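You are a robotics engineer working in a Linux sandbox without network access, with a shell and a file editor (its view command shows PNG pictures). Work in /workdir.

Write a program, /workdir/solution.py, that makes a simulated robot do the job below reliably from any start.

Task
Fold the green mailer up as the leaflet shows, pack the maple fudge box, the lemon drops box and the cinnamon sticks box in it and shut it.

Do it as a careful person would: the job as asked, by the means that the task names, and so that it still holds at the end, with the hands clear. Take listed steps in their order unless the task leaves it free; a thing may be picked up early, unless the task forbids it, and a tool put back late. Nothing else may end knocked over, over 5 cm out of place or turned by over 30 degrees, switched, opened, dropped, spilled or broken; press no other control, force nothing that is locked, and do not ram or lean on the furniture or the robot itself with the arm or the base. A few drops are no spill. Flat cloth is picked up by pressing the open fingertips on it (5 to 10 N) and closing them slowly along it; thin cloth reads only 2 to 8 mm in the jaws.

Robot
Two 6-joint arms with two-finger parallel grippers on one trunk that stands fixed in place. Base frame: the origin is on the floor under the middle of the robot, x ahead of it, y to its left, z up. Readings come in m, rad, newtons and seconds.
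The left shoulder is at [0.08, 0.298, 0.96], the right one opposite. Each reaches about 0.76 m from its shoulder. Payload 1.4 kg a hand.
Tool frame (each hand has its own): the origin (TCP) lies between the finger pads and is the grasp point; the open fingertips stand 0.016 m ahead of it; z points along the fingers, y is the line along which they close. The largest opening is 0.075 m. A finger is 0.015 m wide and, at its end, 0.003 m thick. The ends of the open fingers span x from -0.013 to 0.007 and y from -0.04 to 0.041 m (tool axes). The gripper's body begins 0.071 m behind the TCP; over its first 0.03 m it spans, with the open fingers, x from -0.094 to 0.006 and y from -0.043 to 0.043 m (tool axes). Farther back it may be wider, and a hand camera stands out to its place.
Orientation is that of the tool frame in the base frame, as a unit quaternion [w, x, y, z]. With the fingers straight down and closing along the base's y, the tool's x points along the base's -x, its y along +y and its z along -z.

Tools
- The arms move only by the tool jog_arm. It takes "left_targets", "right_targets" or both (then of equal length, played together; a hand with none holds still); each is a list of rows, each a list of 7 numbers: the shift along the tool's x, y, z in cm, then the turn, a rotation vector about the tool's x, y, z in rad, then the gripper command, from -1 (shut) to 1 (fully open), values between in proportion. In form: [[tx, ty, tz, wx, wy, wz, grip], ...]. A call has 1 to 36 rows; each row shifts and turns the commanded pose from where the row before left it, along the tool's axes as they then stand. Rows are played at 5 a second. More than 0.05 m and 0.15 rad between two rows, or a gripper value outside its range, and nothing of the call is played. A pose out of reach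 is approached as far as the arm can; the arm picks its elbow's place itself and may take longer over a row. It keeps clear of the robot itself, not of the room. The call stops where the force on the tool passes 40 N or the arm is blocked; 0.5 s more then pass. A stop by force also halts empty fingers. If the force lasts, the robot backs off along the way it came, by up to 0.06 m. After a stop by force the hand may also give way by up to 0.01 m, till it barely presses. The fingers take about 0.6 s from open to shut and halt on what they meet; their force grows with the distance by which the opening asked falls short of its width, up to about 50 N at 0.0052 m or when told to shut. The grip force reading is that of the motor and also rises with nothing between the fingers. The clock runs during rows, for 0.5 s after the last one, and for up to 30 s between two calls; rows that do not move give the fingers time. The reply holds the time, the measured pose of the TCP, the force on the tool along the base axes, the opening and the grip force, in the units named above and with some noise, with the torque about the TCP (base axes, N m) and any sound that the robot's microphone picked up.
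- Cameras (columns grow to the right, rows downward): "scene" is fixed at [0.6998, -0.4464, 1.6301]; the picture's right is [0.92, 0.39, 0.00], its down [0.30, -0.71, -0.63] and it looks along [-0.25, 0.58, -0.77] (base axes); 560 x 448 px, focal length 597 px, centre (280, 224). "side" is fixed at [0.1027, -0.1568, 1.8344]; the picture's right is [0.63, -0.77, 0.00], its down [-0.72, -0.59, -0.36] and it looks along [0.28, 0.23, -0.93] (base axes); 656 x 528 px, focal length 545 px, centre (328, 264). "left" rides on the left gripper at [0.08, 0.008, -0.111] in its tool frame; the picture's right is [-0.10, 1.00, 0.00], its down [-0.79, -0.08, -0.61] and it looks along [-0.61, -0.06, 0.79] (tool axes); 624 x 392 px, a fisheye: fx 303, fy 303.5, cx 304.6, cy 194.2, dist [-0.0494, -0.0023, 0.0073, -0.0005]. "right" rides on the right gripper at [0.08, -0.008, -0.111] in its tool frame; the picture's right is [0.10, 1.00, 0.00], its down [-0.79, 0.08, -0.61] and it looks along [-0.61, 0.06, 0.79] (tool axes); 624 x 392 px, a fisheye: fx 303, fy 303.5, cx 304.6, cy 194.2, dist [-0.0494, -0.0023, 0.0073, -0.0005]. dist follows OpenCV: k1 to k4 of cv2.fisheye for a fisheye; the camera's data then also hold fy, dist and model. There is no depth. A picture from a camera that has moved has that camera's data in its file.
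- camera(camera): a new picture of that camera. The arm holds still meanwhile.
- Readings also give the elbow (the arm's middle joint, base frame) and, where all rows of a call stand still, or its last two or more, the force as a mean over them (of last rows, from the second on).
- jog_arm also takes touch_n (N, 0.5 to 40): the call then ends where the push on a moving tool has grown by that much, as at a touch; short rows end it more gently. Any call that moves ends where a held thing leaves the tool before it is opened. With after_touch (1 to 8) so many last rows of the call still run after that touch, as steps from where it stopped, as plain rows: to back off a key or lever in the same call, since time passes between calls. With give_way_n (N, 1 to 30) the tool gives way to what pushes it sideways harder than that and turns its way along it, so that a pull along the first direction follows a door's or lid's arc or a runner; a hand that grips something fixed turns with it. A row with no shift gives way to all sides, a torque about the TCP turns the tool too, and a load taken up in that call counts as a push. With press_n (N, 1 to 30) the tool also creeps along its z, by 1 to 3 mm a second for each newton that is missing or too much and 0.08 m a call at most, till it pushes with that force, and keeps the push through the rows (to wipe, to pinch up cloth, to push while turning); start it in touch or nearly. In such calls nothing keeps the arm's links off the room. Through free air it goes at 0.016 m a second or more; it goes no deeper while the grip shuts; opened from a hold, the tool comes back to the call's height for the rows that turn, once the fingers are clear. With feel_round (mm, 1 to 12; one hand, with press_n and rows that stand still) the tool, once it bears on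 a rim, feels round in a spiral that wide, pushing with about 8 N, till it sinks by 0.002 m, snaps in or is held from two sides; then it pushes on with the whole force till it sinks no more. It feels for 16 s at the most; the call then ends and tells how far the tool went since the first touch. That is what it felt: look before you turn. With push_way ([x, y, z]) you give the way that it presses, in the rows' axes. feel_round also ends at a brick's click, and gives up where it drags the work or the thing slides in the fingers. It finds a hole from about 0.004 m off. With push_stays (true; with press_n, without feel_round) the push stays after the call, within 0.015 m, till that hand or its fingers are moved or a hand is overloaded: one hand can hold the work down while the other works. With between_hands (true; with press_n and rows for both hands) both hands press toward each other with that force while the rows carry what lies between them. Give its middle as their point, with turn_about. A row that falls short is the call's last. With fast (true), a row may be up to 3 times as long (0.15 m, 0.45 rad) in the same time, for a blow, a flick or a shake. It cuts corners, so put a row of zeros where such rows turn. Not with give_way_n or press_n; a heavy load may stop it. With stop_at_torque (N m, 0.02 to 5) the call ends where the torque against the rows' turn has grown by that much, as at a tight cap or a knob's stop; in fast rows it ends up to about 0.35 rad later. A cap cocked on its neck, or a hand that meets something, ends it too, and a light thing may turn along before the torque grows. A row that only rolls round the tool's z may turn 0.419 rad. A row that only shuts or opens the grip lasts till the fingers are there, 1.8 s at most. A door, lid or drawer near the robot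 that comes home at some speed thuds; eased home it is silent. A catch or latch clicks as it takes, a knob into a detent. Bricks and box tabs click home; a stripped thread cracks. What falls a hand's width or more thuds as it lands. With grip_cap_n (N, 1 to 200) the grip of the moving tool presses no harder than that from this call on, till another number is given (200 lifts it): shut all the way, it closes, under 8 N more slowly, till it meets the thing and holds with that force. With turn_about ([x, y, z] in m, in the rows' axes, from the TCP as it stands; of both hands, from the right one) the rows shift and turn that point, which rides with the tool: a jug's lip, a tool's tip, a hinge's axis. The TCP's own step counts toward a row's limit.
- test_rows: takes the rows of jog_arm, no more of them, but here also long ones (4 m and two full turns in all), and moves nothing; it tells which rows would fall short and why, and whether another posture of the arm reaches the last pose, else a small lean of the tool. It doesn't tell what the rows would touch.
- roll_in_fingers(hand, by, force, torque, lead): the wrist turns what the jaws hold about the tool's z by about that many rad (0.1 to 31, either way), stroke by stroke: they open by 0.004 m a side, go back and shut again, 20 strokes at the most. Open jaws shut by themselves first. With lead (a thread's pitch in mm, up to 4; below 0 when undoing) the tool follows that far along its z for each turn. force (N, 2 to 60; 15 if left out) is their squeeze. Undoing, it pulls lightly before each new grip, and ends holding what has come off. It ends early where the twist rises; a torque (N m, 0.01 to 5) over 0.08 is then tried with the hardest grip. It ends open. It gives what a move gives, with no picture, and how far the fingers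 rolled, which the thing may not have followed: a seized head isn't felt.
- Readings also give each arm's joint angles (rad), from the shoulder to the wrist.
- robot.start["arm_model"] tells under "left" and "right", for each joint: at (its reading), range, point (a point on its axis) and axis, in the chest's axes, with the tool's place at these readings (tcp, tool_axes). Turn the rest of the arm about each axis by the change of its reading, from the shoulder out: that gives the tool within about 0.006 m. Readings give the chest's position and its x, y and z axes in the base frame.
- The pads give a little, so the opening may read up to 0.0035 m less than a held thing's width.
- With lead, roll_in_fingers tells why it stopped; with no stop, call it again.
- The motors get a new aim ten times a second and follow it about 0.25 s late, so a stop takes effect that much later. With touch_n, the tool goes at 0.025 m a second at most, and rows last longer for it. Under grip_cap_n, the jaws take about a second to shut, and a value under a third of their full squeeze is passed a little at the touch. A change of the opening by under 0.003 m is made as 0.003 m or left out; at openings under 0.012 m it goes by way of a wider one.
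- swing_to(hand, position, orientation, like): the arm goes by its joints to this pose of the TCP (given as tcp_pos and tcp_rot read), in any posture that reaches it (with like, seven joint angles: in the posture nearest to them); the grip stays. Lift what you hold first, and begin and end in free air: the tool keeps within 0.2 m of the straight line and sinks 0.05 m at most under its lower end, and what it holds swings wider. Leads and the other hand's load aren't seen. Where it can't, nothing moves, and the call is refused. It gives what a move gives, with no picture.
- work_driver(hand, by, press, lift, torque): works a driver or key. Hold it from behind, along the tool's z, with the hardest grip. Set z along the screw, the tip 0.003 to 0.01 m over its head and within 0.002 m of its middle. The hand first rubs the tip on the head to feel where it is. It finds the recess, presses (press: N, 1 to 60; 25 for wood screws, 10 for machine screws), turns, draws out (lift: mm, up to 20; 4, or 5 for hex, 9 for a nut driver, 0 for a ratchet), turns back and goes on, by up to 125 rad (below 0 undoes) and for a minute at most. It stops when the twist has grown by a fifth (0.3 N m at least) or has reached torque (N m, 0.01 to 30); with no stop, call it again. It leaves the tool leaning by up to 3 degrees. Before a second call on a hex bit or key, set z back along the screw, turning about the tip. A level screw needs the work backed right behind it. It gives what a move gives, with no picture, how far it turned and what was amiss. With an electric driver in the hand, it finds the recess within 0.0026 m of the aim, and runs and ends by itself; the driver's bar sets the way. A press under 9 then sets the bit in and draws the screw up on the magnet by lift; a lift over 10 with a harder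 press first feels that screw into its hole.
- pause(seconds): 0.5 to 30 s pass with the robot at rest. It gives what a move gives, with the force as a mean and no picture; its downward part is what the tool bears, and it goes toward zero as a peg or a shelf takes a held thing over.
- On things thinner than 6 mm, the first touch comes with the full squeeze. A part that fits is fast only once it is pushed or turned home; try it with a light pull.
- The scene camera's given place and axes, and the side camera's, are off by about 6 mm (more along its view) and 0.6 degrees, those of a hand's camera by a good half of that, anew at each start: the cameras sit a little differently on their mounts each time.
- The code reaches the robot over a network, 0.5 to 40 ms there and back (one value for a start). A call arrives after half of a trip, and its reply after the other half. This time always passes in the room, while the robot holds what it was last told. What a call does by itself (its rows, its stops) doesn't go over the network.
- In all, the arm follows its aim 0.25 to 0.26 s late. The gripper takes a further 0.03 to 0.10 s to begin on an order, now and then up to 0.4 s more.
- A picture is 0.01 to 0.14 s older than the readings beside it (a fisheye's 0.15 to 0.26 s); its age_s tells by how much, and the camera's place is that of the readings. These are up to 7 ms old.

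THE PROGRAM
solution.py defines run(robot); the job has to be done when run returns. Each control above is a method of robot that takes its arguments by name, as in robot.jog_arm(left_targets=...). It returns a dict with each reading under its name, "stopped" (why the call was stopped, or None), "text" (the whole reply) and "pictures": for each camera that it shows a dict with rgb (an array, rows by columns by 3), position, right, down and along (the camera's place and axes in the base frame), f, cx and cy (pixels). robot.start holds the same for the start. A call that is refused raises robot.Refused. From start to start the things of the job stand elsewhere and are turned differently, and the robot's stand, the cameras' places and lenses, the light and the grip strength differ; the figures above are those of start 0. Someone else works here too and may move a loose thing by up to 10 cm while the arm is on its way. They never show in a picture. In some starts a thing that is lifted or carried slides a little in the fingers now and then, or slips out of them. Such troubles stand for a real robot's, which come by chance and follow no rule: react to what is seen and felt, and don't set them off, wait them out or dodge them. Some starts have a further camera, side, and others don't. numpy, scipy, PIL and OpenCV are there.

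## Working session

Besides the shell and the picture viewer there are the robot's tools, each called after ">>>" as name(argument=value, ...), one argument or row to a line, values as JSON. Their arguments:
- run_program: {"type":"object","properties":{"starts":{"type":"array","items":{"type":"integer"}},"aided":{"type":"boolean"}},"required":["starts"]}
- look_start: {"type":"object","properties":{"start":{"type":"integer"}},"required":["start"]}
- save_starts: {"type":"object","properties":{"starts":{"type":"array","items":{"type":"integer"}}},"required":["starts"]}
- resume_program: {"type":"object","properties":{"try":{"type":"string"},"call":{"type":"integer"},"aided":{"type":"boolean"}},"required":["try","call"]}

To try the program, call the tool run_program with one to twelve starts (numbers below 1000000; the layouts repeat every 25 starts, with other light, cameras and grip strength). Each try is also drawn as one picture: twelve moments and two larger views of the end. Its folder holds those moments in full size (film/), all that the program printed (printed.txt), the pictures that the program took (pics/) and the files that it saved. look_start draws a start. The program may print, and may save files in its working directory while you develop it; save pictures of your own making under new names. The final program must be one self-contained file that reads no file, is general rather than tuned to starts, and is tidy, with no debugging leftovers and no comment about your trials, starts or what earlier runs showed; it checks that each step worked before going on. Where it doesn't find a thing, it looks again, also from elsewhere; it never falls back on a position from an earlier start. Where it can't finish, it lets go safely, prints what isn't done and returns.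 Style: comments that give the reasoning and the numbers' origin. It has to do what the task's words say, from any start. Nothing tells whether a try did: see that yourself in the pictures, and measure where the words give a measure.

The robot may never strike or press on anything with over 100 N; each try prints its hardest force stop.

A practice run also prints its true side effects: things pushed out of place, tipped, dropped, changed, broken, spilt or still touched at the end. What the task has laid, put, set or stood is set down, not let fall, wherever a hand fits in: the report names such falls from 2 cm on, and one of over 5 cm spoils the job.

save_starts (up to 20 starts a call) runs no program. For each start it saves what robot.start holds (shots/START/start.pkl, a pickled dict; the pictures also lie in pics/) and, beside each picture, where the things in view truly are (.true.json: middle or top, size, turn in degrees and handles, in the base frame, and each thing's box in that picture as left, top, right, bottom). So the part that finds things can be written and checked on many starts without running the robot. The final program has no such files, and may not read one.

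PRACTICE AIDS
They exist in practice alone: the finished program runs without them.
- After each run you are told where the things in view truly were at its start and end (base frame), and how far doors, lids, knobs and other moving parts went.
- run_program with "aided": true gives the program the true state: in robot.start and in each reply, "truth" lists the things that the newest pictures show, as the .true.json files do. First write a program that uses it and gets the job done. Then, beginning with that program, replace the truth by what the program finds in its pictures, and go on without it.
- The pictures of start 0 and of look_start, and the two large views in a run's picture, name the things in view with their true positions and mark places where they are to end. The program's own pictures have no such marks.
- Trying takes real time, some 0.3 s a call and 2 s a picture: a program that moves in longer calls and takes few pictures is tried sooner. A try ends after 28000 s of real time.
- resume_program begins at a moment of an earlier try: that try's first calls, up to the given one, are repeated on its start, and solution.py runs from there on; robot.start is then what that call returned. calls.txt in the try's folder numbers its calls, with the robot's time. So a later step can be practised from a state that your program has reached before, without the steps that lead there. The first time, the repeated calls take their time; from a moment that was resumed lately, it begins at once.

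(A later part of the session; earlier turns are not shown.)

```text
truly, at the start (base frame, m): green mailer middle [0.401, 0.186, 0.751], turned -44.0 degrees; maple fudge box middle [0.581, -0.098, 0.774], turned -45.0 degrees; green mailer inside top [0.404, 0.189, 0.753], turned -44.0 degrees; lemon drops box middle [0.643, -0.035, 0.774], turned -45.0 degrees; cinnamon sticks box middle [0.706, 0.027, 0.774], turned -45.0 degrees; green mailer left outer wall middle [0.308, 0.275, 0.751], turned to -0.0 degrees (shut 90.0, open 0.0); green mailer left front ear middle [0.255, 0.2, 0.751], turned to -0.0 degrees (shut 90.0, open 0.0); green mailer left wall top middle [0.279, 0.302, 0.751], turned to 0.0 degrees (shut 90.0, open 0.0); green mailer front wall middle [0.338, 0.12, 0.751], turned to 0.0 degrees (shut 90.0, open 0.0); green mailer left back ear middle [0.38, 0.331, 0.751], turned to 0.0 degrees (shut 90.0, open 0.0); green mailer left inner wall middle [0.252, 0.328, 0.751], turned to 0.0 degrees (shut 90.0, open 0.0); green mailer back wall middle [0.465, 0.253, 0.751], turned to -0.0 degrees (shut 90.0, open 0.0); green mailer right front ear middle [0.422, 0.041, 0.751], turned to -0.0 degrees (shut 90.0, open 0.0); green mailer left lid wing middle [0.448, 0.393, 0.751], turned to 0.0 degrees (shut 90.0, open 0.0); green mailer right outer wall middle [0.495, 0.097, 0.751], turned to -0.0 degrees (shut 90.0, open 0.0); green mailer lid middle [0.527, 0.318, 0.751], turned to -0.0 degrees (shut 90.0, open 0.0)
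truly, at the end (base frame, m): green mailer middle [0.411, 0.257, 0.751], turned -79.0 degrees; green mailer left lid wing middle [0.392, 0.336, 0.834], turned to 93.2 degrees (shut 90.0, open 0.0); green mailer left wall top middle [0.394, 0.346, 0.823], turned to 81.6 degrees (shut 90.0, open 0.0); green mailer tuck flap middle [0.351, 0.246, 0.873], turned to 63.7 degrees (shut 90.0, open 0.0); green mailer left outer wall middle [0.394, 0.349, 0.787], turned to 89.7 degrees (shut 90.0, open 0.0); green mailer lid middle [0.422, 0.259, 0.855], turned to 52.6 degrees (shut 90.0, open 0.0); green mailer front wall middle [0.356, 0.247, 0.787], turned to 90.6 degrees (shut 90.0, open 0.0)
truly, parts that move: green mailer left outer wall turns from 90 (shut) to 0 (open) degrees: -0 at the start, -2.6 to 90.4 on the way, 89.7 at the end; green mailer left front ear turns from 90 (shut) to 0 (open) degrees: -0 at the start, -61.9 to 146.9 on the way, 89.5 at the end; green mailer left wall top turns from 90 (shut) to 0 (open) degrees: 0 at the start, -5.8 to 97.9 on the way, 81.6 at the end; green mailer front wall turns from 90 (shut) to 0 (open) degrees: 0 at the start, 0 to 158.4 on the way, 90.6 at the end; green mailer left back ear turns from 90 (shut) to 0 (open) degrees: 0 at the start, -70 to 143.3 on the way, 89.5 at the end; green mailer left inner wall turns from 90 (shut) to 0 (open) degrees: 0 at the start, 0 to 111.8 on the way, 97.7 at the end; green mailer back wall turns from 90 (shut) to 0 (open) degrees: -0 at the start, -0.2 to 91.1 on the way, 91.1 at the end; green mailer right front ear turns from 90 (shut) to 0 (open) degrees: -0 at the start, -61.9 to 156.6 on the way, 89.5 at the end
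While folding the lid: the hand was held up.
FAILED there is no place at which the lid can be folded
calls 1235 wall 1827 cpu 105

start 28: the program ran to its end; ended at 307 s after 188 calls; force stops 0; side effects: none; picture: runs/066_start28/film.png
truly, at the start (base frame, m): green mailer middle [0.318, 0.235, 0.751], turned -44.0 degrees; maple fudge box middle [0.511, -0.098, 0.774], turned -45.0 degrees; green mailer inside top [0.321, 0.238, 0.753], turned -44.0 degrees; lemon drops box middle [0.573, -0.035, 0.774], turned -45.0 degrees; cinnamon sticks box middle [0.635, 0.027, 0.774], turned -45.0 degrees; green mailer back wall middle [0.382, 0.301, 0.751], turned to -0.0 degrees (shut 90.0, open 0.0); green mailer front wall middle [0.254, 0.169, 0.751], turned to 0.0 degrees (shut 90.0, open 0.0); green mailer left outer wall middle [0.225, 0.325, 0.751], turned to -0.0 degrees (shut 90.0, open 0.0); green mailer left back ear middle [0.298, 0.38, 0.751], turned to 0.0 degrees (shut 90.0, open 0.0); green mailer right outer wall middle [0.411, 0.145, 0.751], turned to -0.0 degrees (shut 90.0, open 0.0); green mailer left front ear middle [0.172, 0.25, 0.751], turned to -0.0 degrees (shut 90.0, open 0.0); green mailer right back ear middle [0.464, 0.22, 0.751], turned to 0.0 degrees (shut 90.0, open 0.0); green mailer right front ear middle [0.338, 0.09, 0.751], turned to -0.0 degrees (shut 90.0, open 0.0); green mailer left wall top middle [0.197, 0.352, 0.751], turned to 0.0 degrees (shut 90.0, open 0.0); green mailer right wall top middle [0.439, 0.118, 0.751], turned to 0.0 degrees (shut 90.0, open 0.0); green mailer lid middle [0.445, 0.366, 0.751], turned to -0.0 degrees (shut 90.0, open 0.0)
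truly, at the end (base frame, m): green mailer middle [0.301, 0.215, 0.752], turned -41.0 degrees; maple fudge box middle [0.511, -0.098, 0.774], turned -45.0 degrees; green mailer inside top [0.304, 0.218, 0.753], turned -41.0 degrees; lemon drops box middle [0.573, -0.035, 0.774], turned -45.0 degrees; cinnamon sticks box middle [0.635, 0.027, 0.774], turned -45.0 degrees; green mailer left lid wing middle [0.337, 0.424, 0.752], turned to 0.1 degrees (shut 90.0, open 0.0); green mailer left back ear middle [0.273, 0.359, 0.752], turned to 0.1 degrees (shut 90.0, open 0.0); green mailer left inner wall middle [0.145, 0.349, 0.752], turned to -0.1 degrees (shut 90.0, open 0.0); green mailer left wall top middle [0.174, 0.325, 0.752], turned to -0.1 degrees (shut 90.0, open 0.0); green mailer left outer wall middle [0.203, 0.299, 0.752], turned to 0.1 degrees (shut 90.0, open 0.0); green mailer lid middle [0.42, 0.354, 0.752], turned to 0.0 degrees (shut 90.0, open 0.0); green mailer back wall middle [0.361, 0.285, 0.752], turned to -0.1 degrees (shut 90.0, open 0.0); green mailer left front ear middle [0.155, 0.222, 0.76], turned to -1.2 degrees (shut 90.0, open 0.0); green mailer tuck flap middle [0.476, 0.42, 0.752], turned to 0.0 degrees (shut 90.0, open 0.0)
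truly, parts that move: green mailer back wall turns from 90 (shut) to 0 (open) degrees: -0 at the start, -0.6 to -0 on the way, -0.1 at the end; green mailer front wall turns from 90 (shut) to 0 (open) degrees: 0 at the start, 0 to 29.8 on the way, 15.4 at the end; green mailer left outer wall turns from 90 (shut) to 0 (open) degrees: -0 at the start, -0 to 0.2 on the way, 0.1 at the end; green mailer left back ear turns from 90 (shut) to 0 (open) degrees: 0 at the start, 0 to 0.1 on the way, 0.1 at the end; green mailer right outer wall turns from 90 (shut) to 0 (open) degrees: -0 at the start, -0 to 0.2 on the way, 0.1 at the end; green mailer left front ear turns from 90 (shut) to 0 (open) degrees: -0 at the start, -1.2 to -0 on the way, -1.2 at the end; green mailer right back ear turns from 90 (shut) to 0 (open) degrees: 0 at the start, 0 to 0.2 on the way, 0.2 at the end; green mailer right front ear turns from 90 (shut) to 0 (open) degrees: -0 at the start, -1.2 to 7.7 on the way, -0.5 at the end
While folding the front: the edge has slipped out of the pinch.
While folding the front: the edge has slipped out of the pinch.
While folding the front: the edge has slipped out of the pinch.
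While folding the front: the edge has slipped out of the pinch.
While folding the front: the edge has slipped out of the pinch.
While folding the front: the edge has slipped out of the pinch.
While folding the front: the edge has slipped out of the pinch.
FAILED the front does not stay folded
calls 188 wall 321 cpu 13

start 34: the program ran to its end; ended at 1576 s after 1121 calls; force stops 0; side effects: none; picture: runs/066_start34/film.png
truly, at the start (base frame, m): green mailer middle [0.317, 0.04, 0.751], turned -82.0 degrees; maple fudge box middle [0.242, -0.38, 0.774], turned -90.0 degrees; green mailer inside top [0.321, 0.04, 0.753], turned -82.0 degrees; lemon drops box middle [0.33, -0.38, 0.774], turned -90.0 degrees; cinnamon sticks box middle [0.418, -0.38, 0.774], turned -90.0 degrees; green mailer right front ear middle [0.244, -0.087, 0.751], turned to -0.0 degrees (shut 90.0, open 0.0); green mailer right outer wall middle [0.335, -0.088, 0.751], turned to -0.0 degrees (shut 90.0, open 0.0); presents board middle [0.33, -0.38, 0.758], turned -90.0 degrees; green mailer front wall middle [0.226, 0.027, 0.751], turned to 0.0 degrees (shut 90.0, open 0.0); green mailer right wall top middle [0.341, -0.126, 0.751], turned to 0.0 degrees (shut 90.0, open 0.0); green mailer right inner wall middle [0.346, -0.164, 0.751], turned to 0.0 degrees (shut 90.0, open 0.0); green mailer right back ear middle [0.423, -0.061, 0.751], turned to 0.0 degrees (shut 90.0, open 0.0); green mailer back wall middle [0.409, 0.053, 0.751], turned to -0.0 degrees (shut 90.0, open 0.0); green mailer left front ear middle [0.211, 0.141, 0.751], turned to -0.0 degrees (shut 90.0, open 0.0); green mailer left outer wall middle [0.299, 0.168, 0.751], turned to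 -0.0 degrees (shut 90.0, open 0.0); green mailer right lid wing middle [0.513, -0.042, 0.751], turned to 0.0 degrees (shut 90.0, open 0.0)
truly, at the end (base frame, m): green mailer middle [0.364, 0.107, 0.751], turned -93.0 degrees; maple fudge box middle [0.363, 0.132, 0.761], turned 88.0 degrees; lemon drops box middle [0.36, 0.111, 0.777], turned 87.0 degrees; cinnamon sticks box middle [0.364, 0.116, 0.793], turned 87.0 degrees; presents board middle [0.33, -0.38, 0.758], turned -90.0 degrees; shallow washing basket middle [0.36, 0.64, 0.772], turned 0.0 degrees; green mailer left lid wing middle [0.365, 0.187, 0.838], turned to 93.8 degrees (shut 90.0, open 0.0); green mailer left wall top middle [0.369, 0.197, 0.823], turned to 81.2 degrees (shut 90.0, open 0.0); green mailer tuck flap middle [0.308, 0.11, 0.879], turned to 69.4 degrees (shut 90.0, open 0.0); green mailer left outer wall middle [0.369, 0.2, 0.787], turned to 89.7 degrees (shut 90.0, open 0.0); green mailer left inner wall middle [0.368, 0.193, 0.789], turned to 98.1 degrees (shut 90.0, open 0.0)
truly, parts that move: green mailer right front ear turns from 90 (shut) to 0 (open) degrees: -0 at the start, -68.1 to 153.8 on the way, 89.5 at the end; green mailer right outer wall turns from 90 (shut) to 0 (open) degrees: -0 at the start, -3.2 to 90.4 on the way, 89.7 at the end; green mailer front wall turns from 90 (shut) to 0 (open) degrees: 0 at the start, 0 to 159.6 on the way, 89.5 at the end; green mailer right wall top turns from 90 (shut) to 0 (open) degrees: 0 at the start, -5.8 to 98.2 on the way, 82 at the end; green mailer right inner wall turns from 90 (shut) to 0 (open) degrees: 0 at the start, -0.1 to 101.7 on the way, 97.4 at the end; green mailer right back ear turns from 90 (shut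) to 0 (open) degrees: 0 at the start, -74.3 to 159.8 on the way, 89.5 at the end; green mailer back wall turns from 90 (shut) to 0 (open) degrees: -0 at the start, -0.2 to 97.1 on the way, 90.1 at the end; green mailer left front ear turns from 90 (shut) to 0 (open) degrees: -0 at the start, -68.1 to 146.9 on the way, 89.5 at the end
While folding the inner R: the edge has slipped out of the pinch.
While folding the lid: the hand was held up.
FAILED there is no place at which the lid can be folded
calls 1121 wall 1796 cpu 144

start 50: the program ran to its end; ended at 1639 s after 1210 calls; force stops 0; side effects: none; picture: runs/066_start50/film.png
truly, at the start (base frame, m): green mailer middle [0.325, 0.269, 0.751], turned -36.0 degrees; maple fudge box middle [0.546, -0.062, 0.774], turned -45.0 degrees; green mailer inside top [0.327, 0.272, 0.753], turned -36.0 degrees; lemon drops box middle [0.608, 0.0, 0.774], turned -45.0 degrees; cinnamon sticks box middle [0.67, 0.062, 0.774], turned -45.0 degrees; green mailer front wall middle [0.271, 0.195, 0.751], turned to 0.0 degrees (shut 90.0, open 0.0); green mailer left front ear middle [0.179, 0.264, 0.751], turned to -0.0 degrees (shut 90.0, open 0.0); green mailer right front ear middle [0.364, 0.128, 0.751], turned to -0.0 degrees (shut 90.0, open 0.0); green mailer left outer wall middle [0.221, 0.345, 0.751], turned to -0.0 degrees (shut 90.0, open 0.0); green mailer right outer wall middle [0.429, 0.193, 0.751], turned to -0.0 degrees (shut 90.0, open 0.0); green mailer back wall middle [0.379, 0.343, 0.751], turned to -0.0 degrees (shut 90.0, open 0.0); green mailer left wall top middle [0.19, 0.368, 0.751], turned to 0.0 degrees (shut 90.0, open 0.0); green mailer right wall top middle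 [0.461, 0.17, 0.751], turned to 0.0 degrees (shut 90.0, open 0.0); green mailer left back ear middle [0.286, 0.41, 0.751], turned to 0.0 degrees (shut 90.0, open 0.0); green mailer right back ear middle [0.472, 0.274, 0.751], turned to 0.0 degrees (shut 90.0, open 0.0); green mailer left inner wall middle [0.159, 0.391, 0.751], turned to 0.0 degrees (shut 90.0, open 0.0)
truly, at the end (base frame, m): green mailer middle [0.349, 0.177, 0.751], turned -91.0 degrees; green mailer left lid wing middle [0.345, 0.257, 0.833], turned to 92.8 degrees (shut 90.0, open 0.0); green mailer left wall top middle [0.35, 0.267, 0.823], turned to 83.0 degrees (shut 90.0, open 0.0); green mailer tuck flap middle [0.286, 0.177, 0.874], turned to 60.3 degrees (shut 90.0, open 0.0); green mailer left outer wall middle [0.35, 0.27, 0.787], turned to 89.7 degrees (shut 90.0, open 0.0); green mailer lid middle [0.359, 0.177, 0.855], turned to 52.8 degrees (shut 90.0, open 0.0); green mailer front wall middle [0.292, 0.177, 0.787], turned to 90.5 degrees (shut 90.0, open 0.0)
truly, parts that move: green mailer front wall turns from 90 (shut) to 0 (open) degrees: 0 at the start, 0 to 159.5 on the way, 90.5 at the end; green mailer left front ear turns from 90 (shut) to 0 (open) degrees: -0 at the start, -67.8 to 149.6 on the way, 89.5 at the end; green mailer right front ear turns from 90 (shut) to 0 (open) degrees: -0 at the start, -67.8 to 155 on the way, 89.5 at the end; green mailer left outer wall turns from 90 (shut) to 0 (open) degrees: -0 at the start, -6 to 90.4 on the way, 89.7 at the end; green mailer right outer wall turns from 90 (shut) to 0 (open) degrees: -0 at the start, -5.7 to 90.4 on the way, 89.6 at the end; green mailer back wall turns from 90 (shut) to 0 (open) degrees: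 -0 at the start, -0.3 to 99.2 on the way, 91.1 at the end; green mailer left wall top turns from 90 (shut) to 0 (open) degrees: 0 at the start, -5.9 to 97.9 on the way, 83 at the end; green mailer right wall top turns from 90 (shut) to 0 (open) degrees: 0 at the start, -6 to 98 on the way, 84.7 at the end
While folding the front: the edge has slipped out of the pinch.
While folding the front: the mailer is not where it was.
While folding the lid: the mailer is not where it was.
FAILED there is no place at which the lid can be folded
calls 1210 wall 1825 cpu 102

start 38: the program ran to its end; ended at 269 s after 206 calls; force stops 0; side effects: none; picture: runs/066_start38/film.png
truly, at the start (base frame, m): green mailer middle [0.28, 0.19, 0.751], turned -17.0 degrees; maple fudge box middle [0.475, -0.133, 0.774], turned -45.0 degrees; green mailer inside top [0.281, 0.194, 0.753], turned -17.0 degrees; lemon drops box middle [0.537, -0.071, 0.774], turned -45.0 degrees; cinnamon sticks box middle [0.6, -0.008, 0.774], turned -45.0 degrees; green mailer front wall middle [0.253, 0.103, 0.751], turned to 0.0 degrees (shut 90.0, open 0.0); green mailer back wall middle [0.307, 0.279, 0.751], turned to -0.0 degrees (shut 90.0, open 0.0); green mailer right outer wall middle [0.403, 0.153, 0.751], turned to -0.0 degrees (shut 90.0, open 0.0); green mailer right front ear middle [0.364, 0.07, 0.751], turned to -0.0 degrees (shut 90.0, open 0.0); green mailer left outer wall middle [0.157, 0.228, 0.751], turned to -0.0 degrees (shut 90.0, open 0.0); green mailer left front ear middle [0.143, 0.137, 0.751], turned to -0.0 degrees (shut 90.0, open 0.0); green mailer right back ear middle [0.416, 0.244, 0.751], turned to 0.0 degrees (shut 90.0, open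 0.0); green mailer right wall top middle [0.441, 0.142, 0.751], turned to 0.0 degrees (shut 90.0, open 0.0); presents board middle [0.537, -0.071, 0.758], turned -45.0 degrees; green mailer left back ear middle [0.196, 0.311, 0.751], turned to 0.0 degrees (shut 90.0, open 0.0); green mailer left wall top middle [0.119, 0.239, 0.751], turned to 0.0 degrees (shut 90.0, open 0.0)
truly, at the end (base frame, m): green mailer middle [0.291, 0.186, 0.751], turned -16.0 degrees; maple fudge box middle [0.475, -0.133, 0.774], turned -45.0 degrees; green mailer inside top [0.292, 0.19, 0.753], turned -16.0 degrees; lemon drops box middle [0.537, -0.071, 0.774], turned -45.0 degrees; cinnamon sticks box middle [0.6, -0.008, 0.774], turned -45.0 degrees; green mailer left lid wing middle [0.236, 0.39, 0.752], turned to 0.0 degrees (shut 90.0, open 0.0); green mailer tuck flap middle [0.364, 0.445, 0.752], turned to 0.0 degrees (shut 90.0, open 0.0); green mailer lid middle [0.34, 0.362, 0.751], turned to -0.0 degrees (shut 90.0, open 0.0); green mailer left back ear middle [0.205, 0.304, 0.752], turned to 0.0 degrees (shut 90.0, open 0.0); green mailer back wall middle [0.316, 0.275, 0.751], turned to 0.0 degrees (shut 90.0, open 0.0); green mailer left wall top middle [0.129, 0.231, 0.752], turned to 0.0 degrees (shut 90.0, open 0.0); green mailer left outer wall middle [0.167, 0.221, 0.752], turned to 0.0 degrees (shut 90.0, open 0.0); green mailer left inner wall middle [0.093, 0.241, 0.752], turned to 0.0 degrees (shut 90.0, open 0.0); green mailer right lid wing middle [0.445, 0.332, 0.752], turned to 0.2 degrees (shut 90.0, open 0.0)
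truly, parts that move: green mailer front wall turns from 90 (shut) to 0 (open) degrees: 0 at the start, 0 to 26.6 on the way, 16 at the end; green mailer back wall turns from 90 (shut) to 0 (open) degrees: -0 at the start, -0.2 to -0 on the way, 0 at the end; green mailer right outer wall turns from 90 (shut) to 0 (open) degrees: -0 at the start, -0 to 0.2 on the way, 0 at the end; green mailer right front ear turns from 90 (shut) to 0 (open) degrees: -0 at the start, -1.3 to 3 on the way, -1.2 at the end; green mailer left outer wall turns from 90 (shut) to 0 (open) degrees: -0 at the start, -0 to 0.1 on the way, 0 at the end; green mailer left front ear turns from 90 (shut) to 0 (open) degrees: -0 at the start, -1 to -0 on the way, -0.9 at the end; green mailer right back ear turns from 90 (shut) to 0 (open) degrees: 0 at the start, 0 to 0.2 on the way, 0.2 at the end; green mailer right wall top turns from 90 (shut) to 0 (open) degrees: 0 at the start, 0 to 0.2 on the way, 0.2 at the end
While folding the front: the edge has slipped out of the pinch.
While folding the front: the edge has slipped out of the pinch.
While folding the front: the edge has slipped out of the pinch.
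FAILED the front does not stay folded
calls 206 wall 336 cpu 17

start 40: the program ran to its end; ended at 1491 s after 1089 calls; force stops 1, the hardest at 40 N; side effects: none; picture: runs/066_start40/film.png
truly, at the start (base frame, m): green mailer middle [0.322, 0.206, 0.751], turned -7.0 degrees; maple fudge box middle [0.511, -0.098, 0.774], turned -45.0 degrees; green mailer inside top [0.323, 0.21, 0.753], turned -7.0 degrees; lemon drops box middle [0.573, -0.035, 0.774], turned -45.0 degrees; cinnamon sticks box middle [0.635, 0.027, 0.774], turned -45.0 degrees; green mailer back wall middle [0.334, 0.297, 0.751], turned to -0.0 degrees (shut 90.0, open 0.0); green mailer left back ear middle [0.22, 0.311, 0.751], turned to 0.0 degrees (shut 90.0, open 0.0); green mailer left outer wall middle [0.195, 0.223, 0.751], turned to -0.0 degrees (shut 90.0, open 0.0); green mailer front wall middle [0.311, 0.115, 0.751], turned to 0.0 degrees (shut 90.0, open 0.0); green mailer right back ear middle [0.448, 0.281, 0.751], turned to 0.0 degrees (shut 90.0, open 0.0); green mailer right outer wall middle [0.45, 0.189, 0.751], turned to -0.0 degrees (shut 90.0, open 0.0); green mailer lid middle [0.346, 0.387, 0.751], turned to -0.0 degrees (shut 90.0, open 0.0); green mailer left wall top middle [0.156, 0.228, 0.751], turned to 0.0 degrees (shut 90.0, open 0.0); green mailer left front ear middle [0.197, 0.131, 0.751], turned to -0.0 degrees (shut 90.0, open 0.0); green mailer left lid wing middle [0.239, 0.4, 0.751], turned to 0.0 degrees (shut 90.0, open 0.0); green mailer right front ear middle [0.425, 0.101, 0.751], turned to -0.0 degrees (shut 90.0, open 0.0)
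truly, at the end (base frame, m): green mailer left wall top middle [0.31, 0.258, 0.823], turned to 82.0 degrees (shut 90.0, open 0.0); green mailer left outer wall middle [0.31, 0.262, 0.787], turned to 89.7 degrees (shut 90.0, open 0.0); green mailer left inner wall middle [0.31, 0.254, 0.788], turned to 97.3 degrees (shut 90.0, open 0.0); green mailer left lid wing middle [0.311, 0.248, 0.794], turned to 95.2 degrees (shut 90.0, open 0.0); green mailer lid middle [0.308, 0.168, 0.821], turned to 90.8 degrees (shut 90.0, open 0.0); green mailer front wall middle [0.251, 0.169, 0.787], turned to 89.3 degrees (shut 90.0, open 0.0); green mailer tuck flap middle [0.254, 0.169, 0.787], turned to 88.9 degrees (shut 90.0, open 0.0)
truly, parts that move: green mailer back wall turns from 90 (shut) to 0 (open) degrees: -0 at the start, -0.2 to 105.8 on the way, 91.1 at the end; green mailer left back ear turns from 90 (shut) to 0 (open) degrees: 0 at the start, -62.3 to 147.2 on the way, 89.5 at the end; green mailer left outer wall turns from 90 (shut) to 0 (open) degrees: -0 at the start, -1.6 to 90.4 on the way, 89.7 at the end; green mailer front wall turns from 90 (shut) to 0 (open) degrees: 0 at the start, 0 to 160.6 on the way, 89.3 at the end; green mailer right back ear turns from 90 (shut) to 0 (open) degrees: 0 at the start, -62.3 to 153.9 on the way, 89.5 at the end; green mailer right outer wall turns from 90 (shut) to 0 (open) degrees: -0 at the start, -2.1 to 90.4 on the way, 89.7 at the end; green mailer lid turns from 90 (shut) to 0 (open) degrees: -0 at the start, -64 to 90.8 on the way, 90.8 at the end; green mailer left wall top turns from 90 (shut) to 0 (open) degrees: 0 at the start, -5.9 to 98.2 on the way, 82 at the end
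The END
calls 1089 wall 1761 cpu 108

start 43: the program ran to its end; ended at 332 s after 237 calls; force stops 0; side effects: none; picture: runs/066_start43/film.png
truly, at the start (base frame, m): green mailer middle [0.288, 0.154, 0.751], turned -52.0 degrees; maple fudge box middle [0.51, -0.168, 0.774], turned -45.0 degrees; green mailer inside top [0.291, 0.156, 0.753], turned -52.0 degrees; lemon drops box middle [0.573, -0.106, 0.774], turned -45.0 degrees; cinnamon sticks box middle [0.635, -0.044, 0.774], turned -45.0 degrees; green mailer back wall middle [0.36, 0.211, 0.751], turned to -0.0 degrees (shut 90.0, open 0.0); green mailer front wall middle [0.216, 0.097, 0.751], turned to 0.0 degrees (shut 90.0, open 0.0); green mailer left outer wall middle [0.208, 0.255, 0.751], turned to -0.0 degrees (shut 90.0, open 0.0); green mailer right outer wall middle [0.368, 0.053, 0.751], turned to -0.0 degrees (shut 90.0, open 0.0); green mailer left back ear middle [0.287, 0.301, 0.751], turned to 0.0 degrees (shut 90.0, open 0.0); green mailer right back ear middle [0.43, 0.12, 0.751], turned to 0.0 degrees (shut 90.0, open 0.0); green mailer left front ear middle [0.145, 0.188, 0.751], turned to -0.0 degrees (shut 90.0, open 0.0); green mailer right front ear middle [0.288, 0.007, 0.751], turned to -0.0 degrees (shut 90.0, open 0.0); green mailer left wall top middle [0.183, 0.285, 0.751], turned to 0.0 degrees (shut 90.0, open 0.0); green mailer right wall top middle [0.392, 0.023, 0.751], turned to 0.0 degrees (shut 90.0, open 0.0); green mailer lid middle [0.431, 0.268, 0.751], turned to -0.0 degrees (shut 90.0, open 0.0)
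truly, at the end (base frame, m): green mailer middle [0.291, 0.152, 0.751], turned -48.0 degrees; maple fudge box middle [0.51, -0.168, 0.774], turned -45.0 degrees; green mailer inside top [0.294, 0.154, 0.753], turned -48.0 degrees; lemon drops box middle [0.573, -0.106, 0.774], turned -45.0 degrees; cinnamon sticks box middle [0.635, -0.044, 0.774], turned -45.0 degrees; green mailer left inner wall middle [0.153, 0.304, 0.752], turned to -0.0 degrees (shut 90.0, open 0.0); green mailer left lid wing middle [0.354, 0.354, 0.752], turned to 0.0 degrees (shut 90.0, open 0.0); green mailer left back ear middle [0.281, 0.298, 0.752], turned to 0.0 degrees (shut 90.0, open 0.0); green mailer left wall top middle [0.179, 0.276, 0.752], turned to -0.0 degrees (shut 90.0, open 0.0); green mailer left outer wall middle [0.205, 0.247, 0.752], turned to 0.0 degrees (shut 90.0, open 0.0)
truly, parts that move: green mailer back wall turns from 90 (shut) to 0 (open) degrees: -0 at the start, -0.7 to -0 on the way, -0 at the end; green mailer front wall turns from 90 (shut) to 0 (open) degrees: 0 at the start, 0 to 27.1 on the way, 14.3 at the end; green mailer left outer wall turns from 90 (shut) to 0 (open) degrees: -0 at the start, -0.1 to 0.2 on the way, 0 at the end; green mailer right outer wall turns from 90 (shut) to 0 (open) degrees: -0 at the start, -0 to 0.4 on the way, 0 at the end; green mailer left back ear turns from 90 (shut) to 0 (open) degrees: 0 at the start, 0 to 0 on the way, 0 at the end; green mailer right back ear turns from 90 (shut) to 0 (open) degrees: 0 at the start, 0 to 0.1 on the way, 0.1 at the end; green mailer left front ear turns from 90 (shut) to 0 (open) degrees: -0 at the start, -0 to -0 on the way, 0 at the end; green mailer right front ear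 turns from 90 (shut) to 0 (open) degrees: -0 at the start, -1.1 to 5.6 on the way, -0.2 at the end
While folding the front: the edge has slipped out of the pinch.
While folding the front: the edge has slipped out of the pinch.
While folding the front: the edge has slipped out of the pinch.
While folding the front: the edge has slipped out of the pinch.
While folding the front: the edge has slipped out of the pinch.
FAILED the front does not stay folded
calls 237 wall 358 cpu 15

start 32: the program ran to its end; ended at 1308 s after 958 calls; force stops 3, the hardest at 40 N; side effects: none; picture: runs/066_start32/film.png
truly, at the start (base frame, m): green mailer middle [0.385, 0.273, 0.751], turned -49.0 degrees; maple fudge box middle [0.581, -0.027, 0.774], turned -45.0 degrees; green mailer inside top [0.388, 0.276, 0.753], turned -49.0 degrees; lemon drops box middle [0.643, 0.035, 0.774], turned -45.0 degrees; cinnamon sticks box middle [0.706, 0.097, 0.774], turned -45.0 degrees; green mailer front wall middle [0.316, 0.213, 0.751], turned to 0.0 degrees (shut 90.0, open 0.0); green mailer left front ear middle [0.241, 0.3, 0.751], turned to -0.0 degrees (shut 90.0, open 0.0); green mailer left outer wall middle [0.3, 0.37, 0.751], turned to -0.0 degrees (shut 90.0, open 0.0); green mailer back wall middle [0.454, 0.334, 0.751], turned to -0.0 degrees (shut 90.0, open 0.0); green mailer left wall top middle [0.275, 0.4, 0.751], turned to 0.0 degrees (shut 90.0, open 0.0); green mailer right front ear middle [0.393, 0.127, 0.751], turned to -0.0 degrees (shut 90.0, open 0.0); green mailer left back ear middle [0.378, 0.419, 0.751], turned to 0.0 degrees (shut 90.0, open 0.0); green mailer right outer wall middle [0.47, 0.176, 0.751], turned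 to -0.0 degrees (shut 90.0, open 0.0); green mailer left inner wall middle [0.25, 0.428, 0.751], turned to 0.0 degrees (shut 90.0, open 0.0); green mailer right back ear middle [0.529, 0.246, 0.751], turned to 0.0 degrees (shut 90.0, open 0.0); green mailer right wall top middle [0.496, 0.147, 0.751], turned to 0.0 degrees (shut 90.0, open 0.0)
truly, at the end (base frame, m): green mailer middle [0.331, 0.259, 0.751], turned -66.0 degrees; green mailer inside top [0.335, 0.261, 0.753], turned -66.0 degrees; lemon drops box middle [0.332, 0.257, 0.777], turned -66.0 degrees; cinnamon sticks box middle [0.687, 0.097, 0.774], turned -44.0 degrees; green mailer left lid wing middle [0.37, 0.394, 0.867], turned to 1.0 degrees (shut 90.0, open 0.0); green mailer left wall top middle [0.295, 0.342, 0.823], turned to 81.8 degrees (shut 90.0, open 0.0); green mailer tuck flap middle [0.459, 0.315, 0.938], turned to 0.1 degrees (shut 90.0, open 0.0); green mailer left inner wall middle [0.297, 0.339, 0.789], turned to 97.5 degrees (shut 90.0, open 0.0); green mailer left back ear middle [0.325, 0.355, 0.786], turned to 89.5 degrees (shut 90.0, open 0.0); green mailer lid middle [0.413, 0.295, 0.867], turned to -33.8 degrees (shut 90.0, open 0.0); green mailer front wall middle [0.279, 0.237, 0.787], turned to 89.7 degrees (shut 90.0, open 0.0); green mailer back wall middle [0.384, 0.282, 0.787], turned to 88.7 degrees (shut 90.0, open 0.0); green mailer right wall top middle [0.367, 0.177, 0.823], turned to 80.0 degrees (shut 90.0, open 0.0); green mailer right lid wing middle [0.458, 0.196, 0.866], turned to -3.3 degrees (shut 90.0, open 0.0)
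truly, parts that move: green mailer front wall turns from 90 (shut) to 0 (open) degrees: 0 at the start, 0 to 159.3 on the way, 89.7 at the end; green mailer left front ear turns from 90 (shut) to 0 (open) degrees: -0 at the start, -65.3 to 146 on the way, 89.5 at the end; green mailer left outer wall turns from 90 (shut) to 0 (open) degrees: -0 at the start, -2.8 to 90.4 on the way, 89.7 at the end; green mailer back wall turns from 90 (shut) to 0 (open) degrees: -0 at the start, -0.1 to 98.4 on the way, 88.7 at the end; green mailer left wall top turns from 90 (shut) to 0 (open) degrees: 0 at the start, -5.8 to 98 on the way, 81.8 at the end; green mailer right front ear turns from 90 (shut) to 0 (open) degrees: -0 at the start, -65.3 to 153.9 on the way, 89.5 at the end; green mailer left back ear turns from 90 (shut) to 0 (open) degrees: 0 at the start, -75.8 to 147.1 on the way, 89.5 at the end; green mailer right outer wall turns from 90 (shut) to 0 (open) degrees: -0 at the start, -5.5 to 90.4 on the way, 89.6 at the end
While packing the cinnamon sticks box: the left arm was stopped on its way.
FAILED the left arm has not arrived
calls 958 wall 1465 cpu 84

start 36: the program ran to its end; ended at 1532 s after 1110 calls; force stops 1, the hardest at 40 N; side effects: none; picture: runs/066_start36/film.png
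truly, at the start (base frame, m): green mailer middle [0.431, -0.176, 0.751], turned -81.0 degrees; maple fudge box middle [0.342, -0.53, 0.774], turned -90.0 degrees; green mailer inside top [0.435, -0.175, 0.753], turned -81.0 degrees; lemon drops box middle [0.43, -0.53, 0.774], turned -90.0 degrees; cinnamon sticks box middle [0.518, -0.53, 0.774], turned -90.0 degrees; green mailer left front ear middle [0.323, -0.077, 0.751], turned to -0.0 degrees (shut 90.0, open 0.0); green mailer left wall top middle [0.404, -0.01, 0.751], turned to 0.0 degrees (shut 90.0, open 0.0); green mailer left outer wall middle [0.41, -0.048, 0.751], turned to -0.0 degrees (shut 90.0, open 0.0); green mailer left inner wall middle [0.397, 0.028, 0.751], turned to 0.0 degrees (shut 90.0, open 0.0); presents board middle [0.43, -0.53, 0.758], turned -90.0 degrees; green mailer front wall middle [0.34, -0.19, 0.751], turned to 0.0 degrees (shut 90.0, open 0.0); green mailer right front ear middle [0.36, -0.304, 0.751], turned to -0.0 degrees (shut 90.0, open 0.0); green mailer right inner wall middle [0.464, -0.379, 0.751], turned to 0.0 degrees (shut 90.0, open 0.0); green mailer right wall top middle [0.458, -0.341, 0.751], turned to 0.0 degrees (shut 90.0, open 0.0); green mailer left back ear middle [0.502, -0.047, 0.751], turned to 0.0 degrees (shut 90.0, open 0.0); green mailer right outer wall middle [0.452, -0.303, 0.751], turned to -0.0 degrees (shut 90.0, open 0.0)
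truly, at the end (base frame, m): blue gym shorts middle [0.47, 0.498, 0.785], its own corners (two of the hem, then the upper outer ends) [[0.501, 0.541, 0.755], [0.403, 0.521, 0.755], [0.404, 0.559, 0.774], [0.48, 0.608, 0.756]], the middle of its top edge [0.384, 0.496, 0.807], 21% lying open; presents board middle [0.43, -0.53, 0.758], turned -90.0 degrees; shallow washing basket middle [0.46, 0.49, 0.772], turned 0.0 degrees
truly, parts that move: green mailer left front ear turns from 90 (shut) to 0 (open) degrees: -0 at the start, -38.9 to 144.2 on the way, 89.5 at the end; green mailer left wall top turns from 90 (shut) to 0 (open) degrees: 0 at the start, -5.8 to 98.1 on the way, 81.2 at the end; green mailer left outer wall turns from 90 (shut) to 0 (open) degrees: -0 at the start, -2.2 to 90.4 on the way, 89.7 at the end; green mailer left inner wall turns from 90 (shut) to 0 (open) degrees: 0 at the start, 0 to 109.7 on the way, 98.2 at the end; green mailer front wall turns from 90 (shut) to 0 (open) degrees: 0 at the start, 0 to 151.6 on the way, 89.2 at the end; green mailer right front ear turns from 90 (shut) to 0 (open) degrees: -0 at the start, -38.9 to 157.5 on the way, 89.5 at the end; green mailer right inner wall turns from 90 (shut) to 0 (open) degrees: 0 at the start, -0.2 to 109.6 on the way, 98.9 at the end; green mailer right wall top turns from 90 (shut) to 0 (open) degrees: 0 at the start, -5.6 to 98.1 on the way, 80.4 at the end
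While folding the front: the edge has slipped out of the pinch.
The END
calls 1110 wall 1737 cpu 97
```

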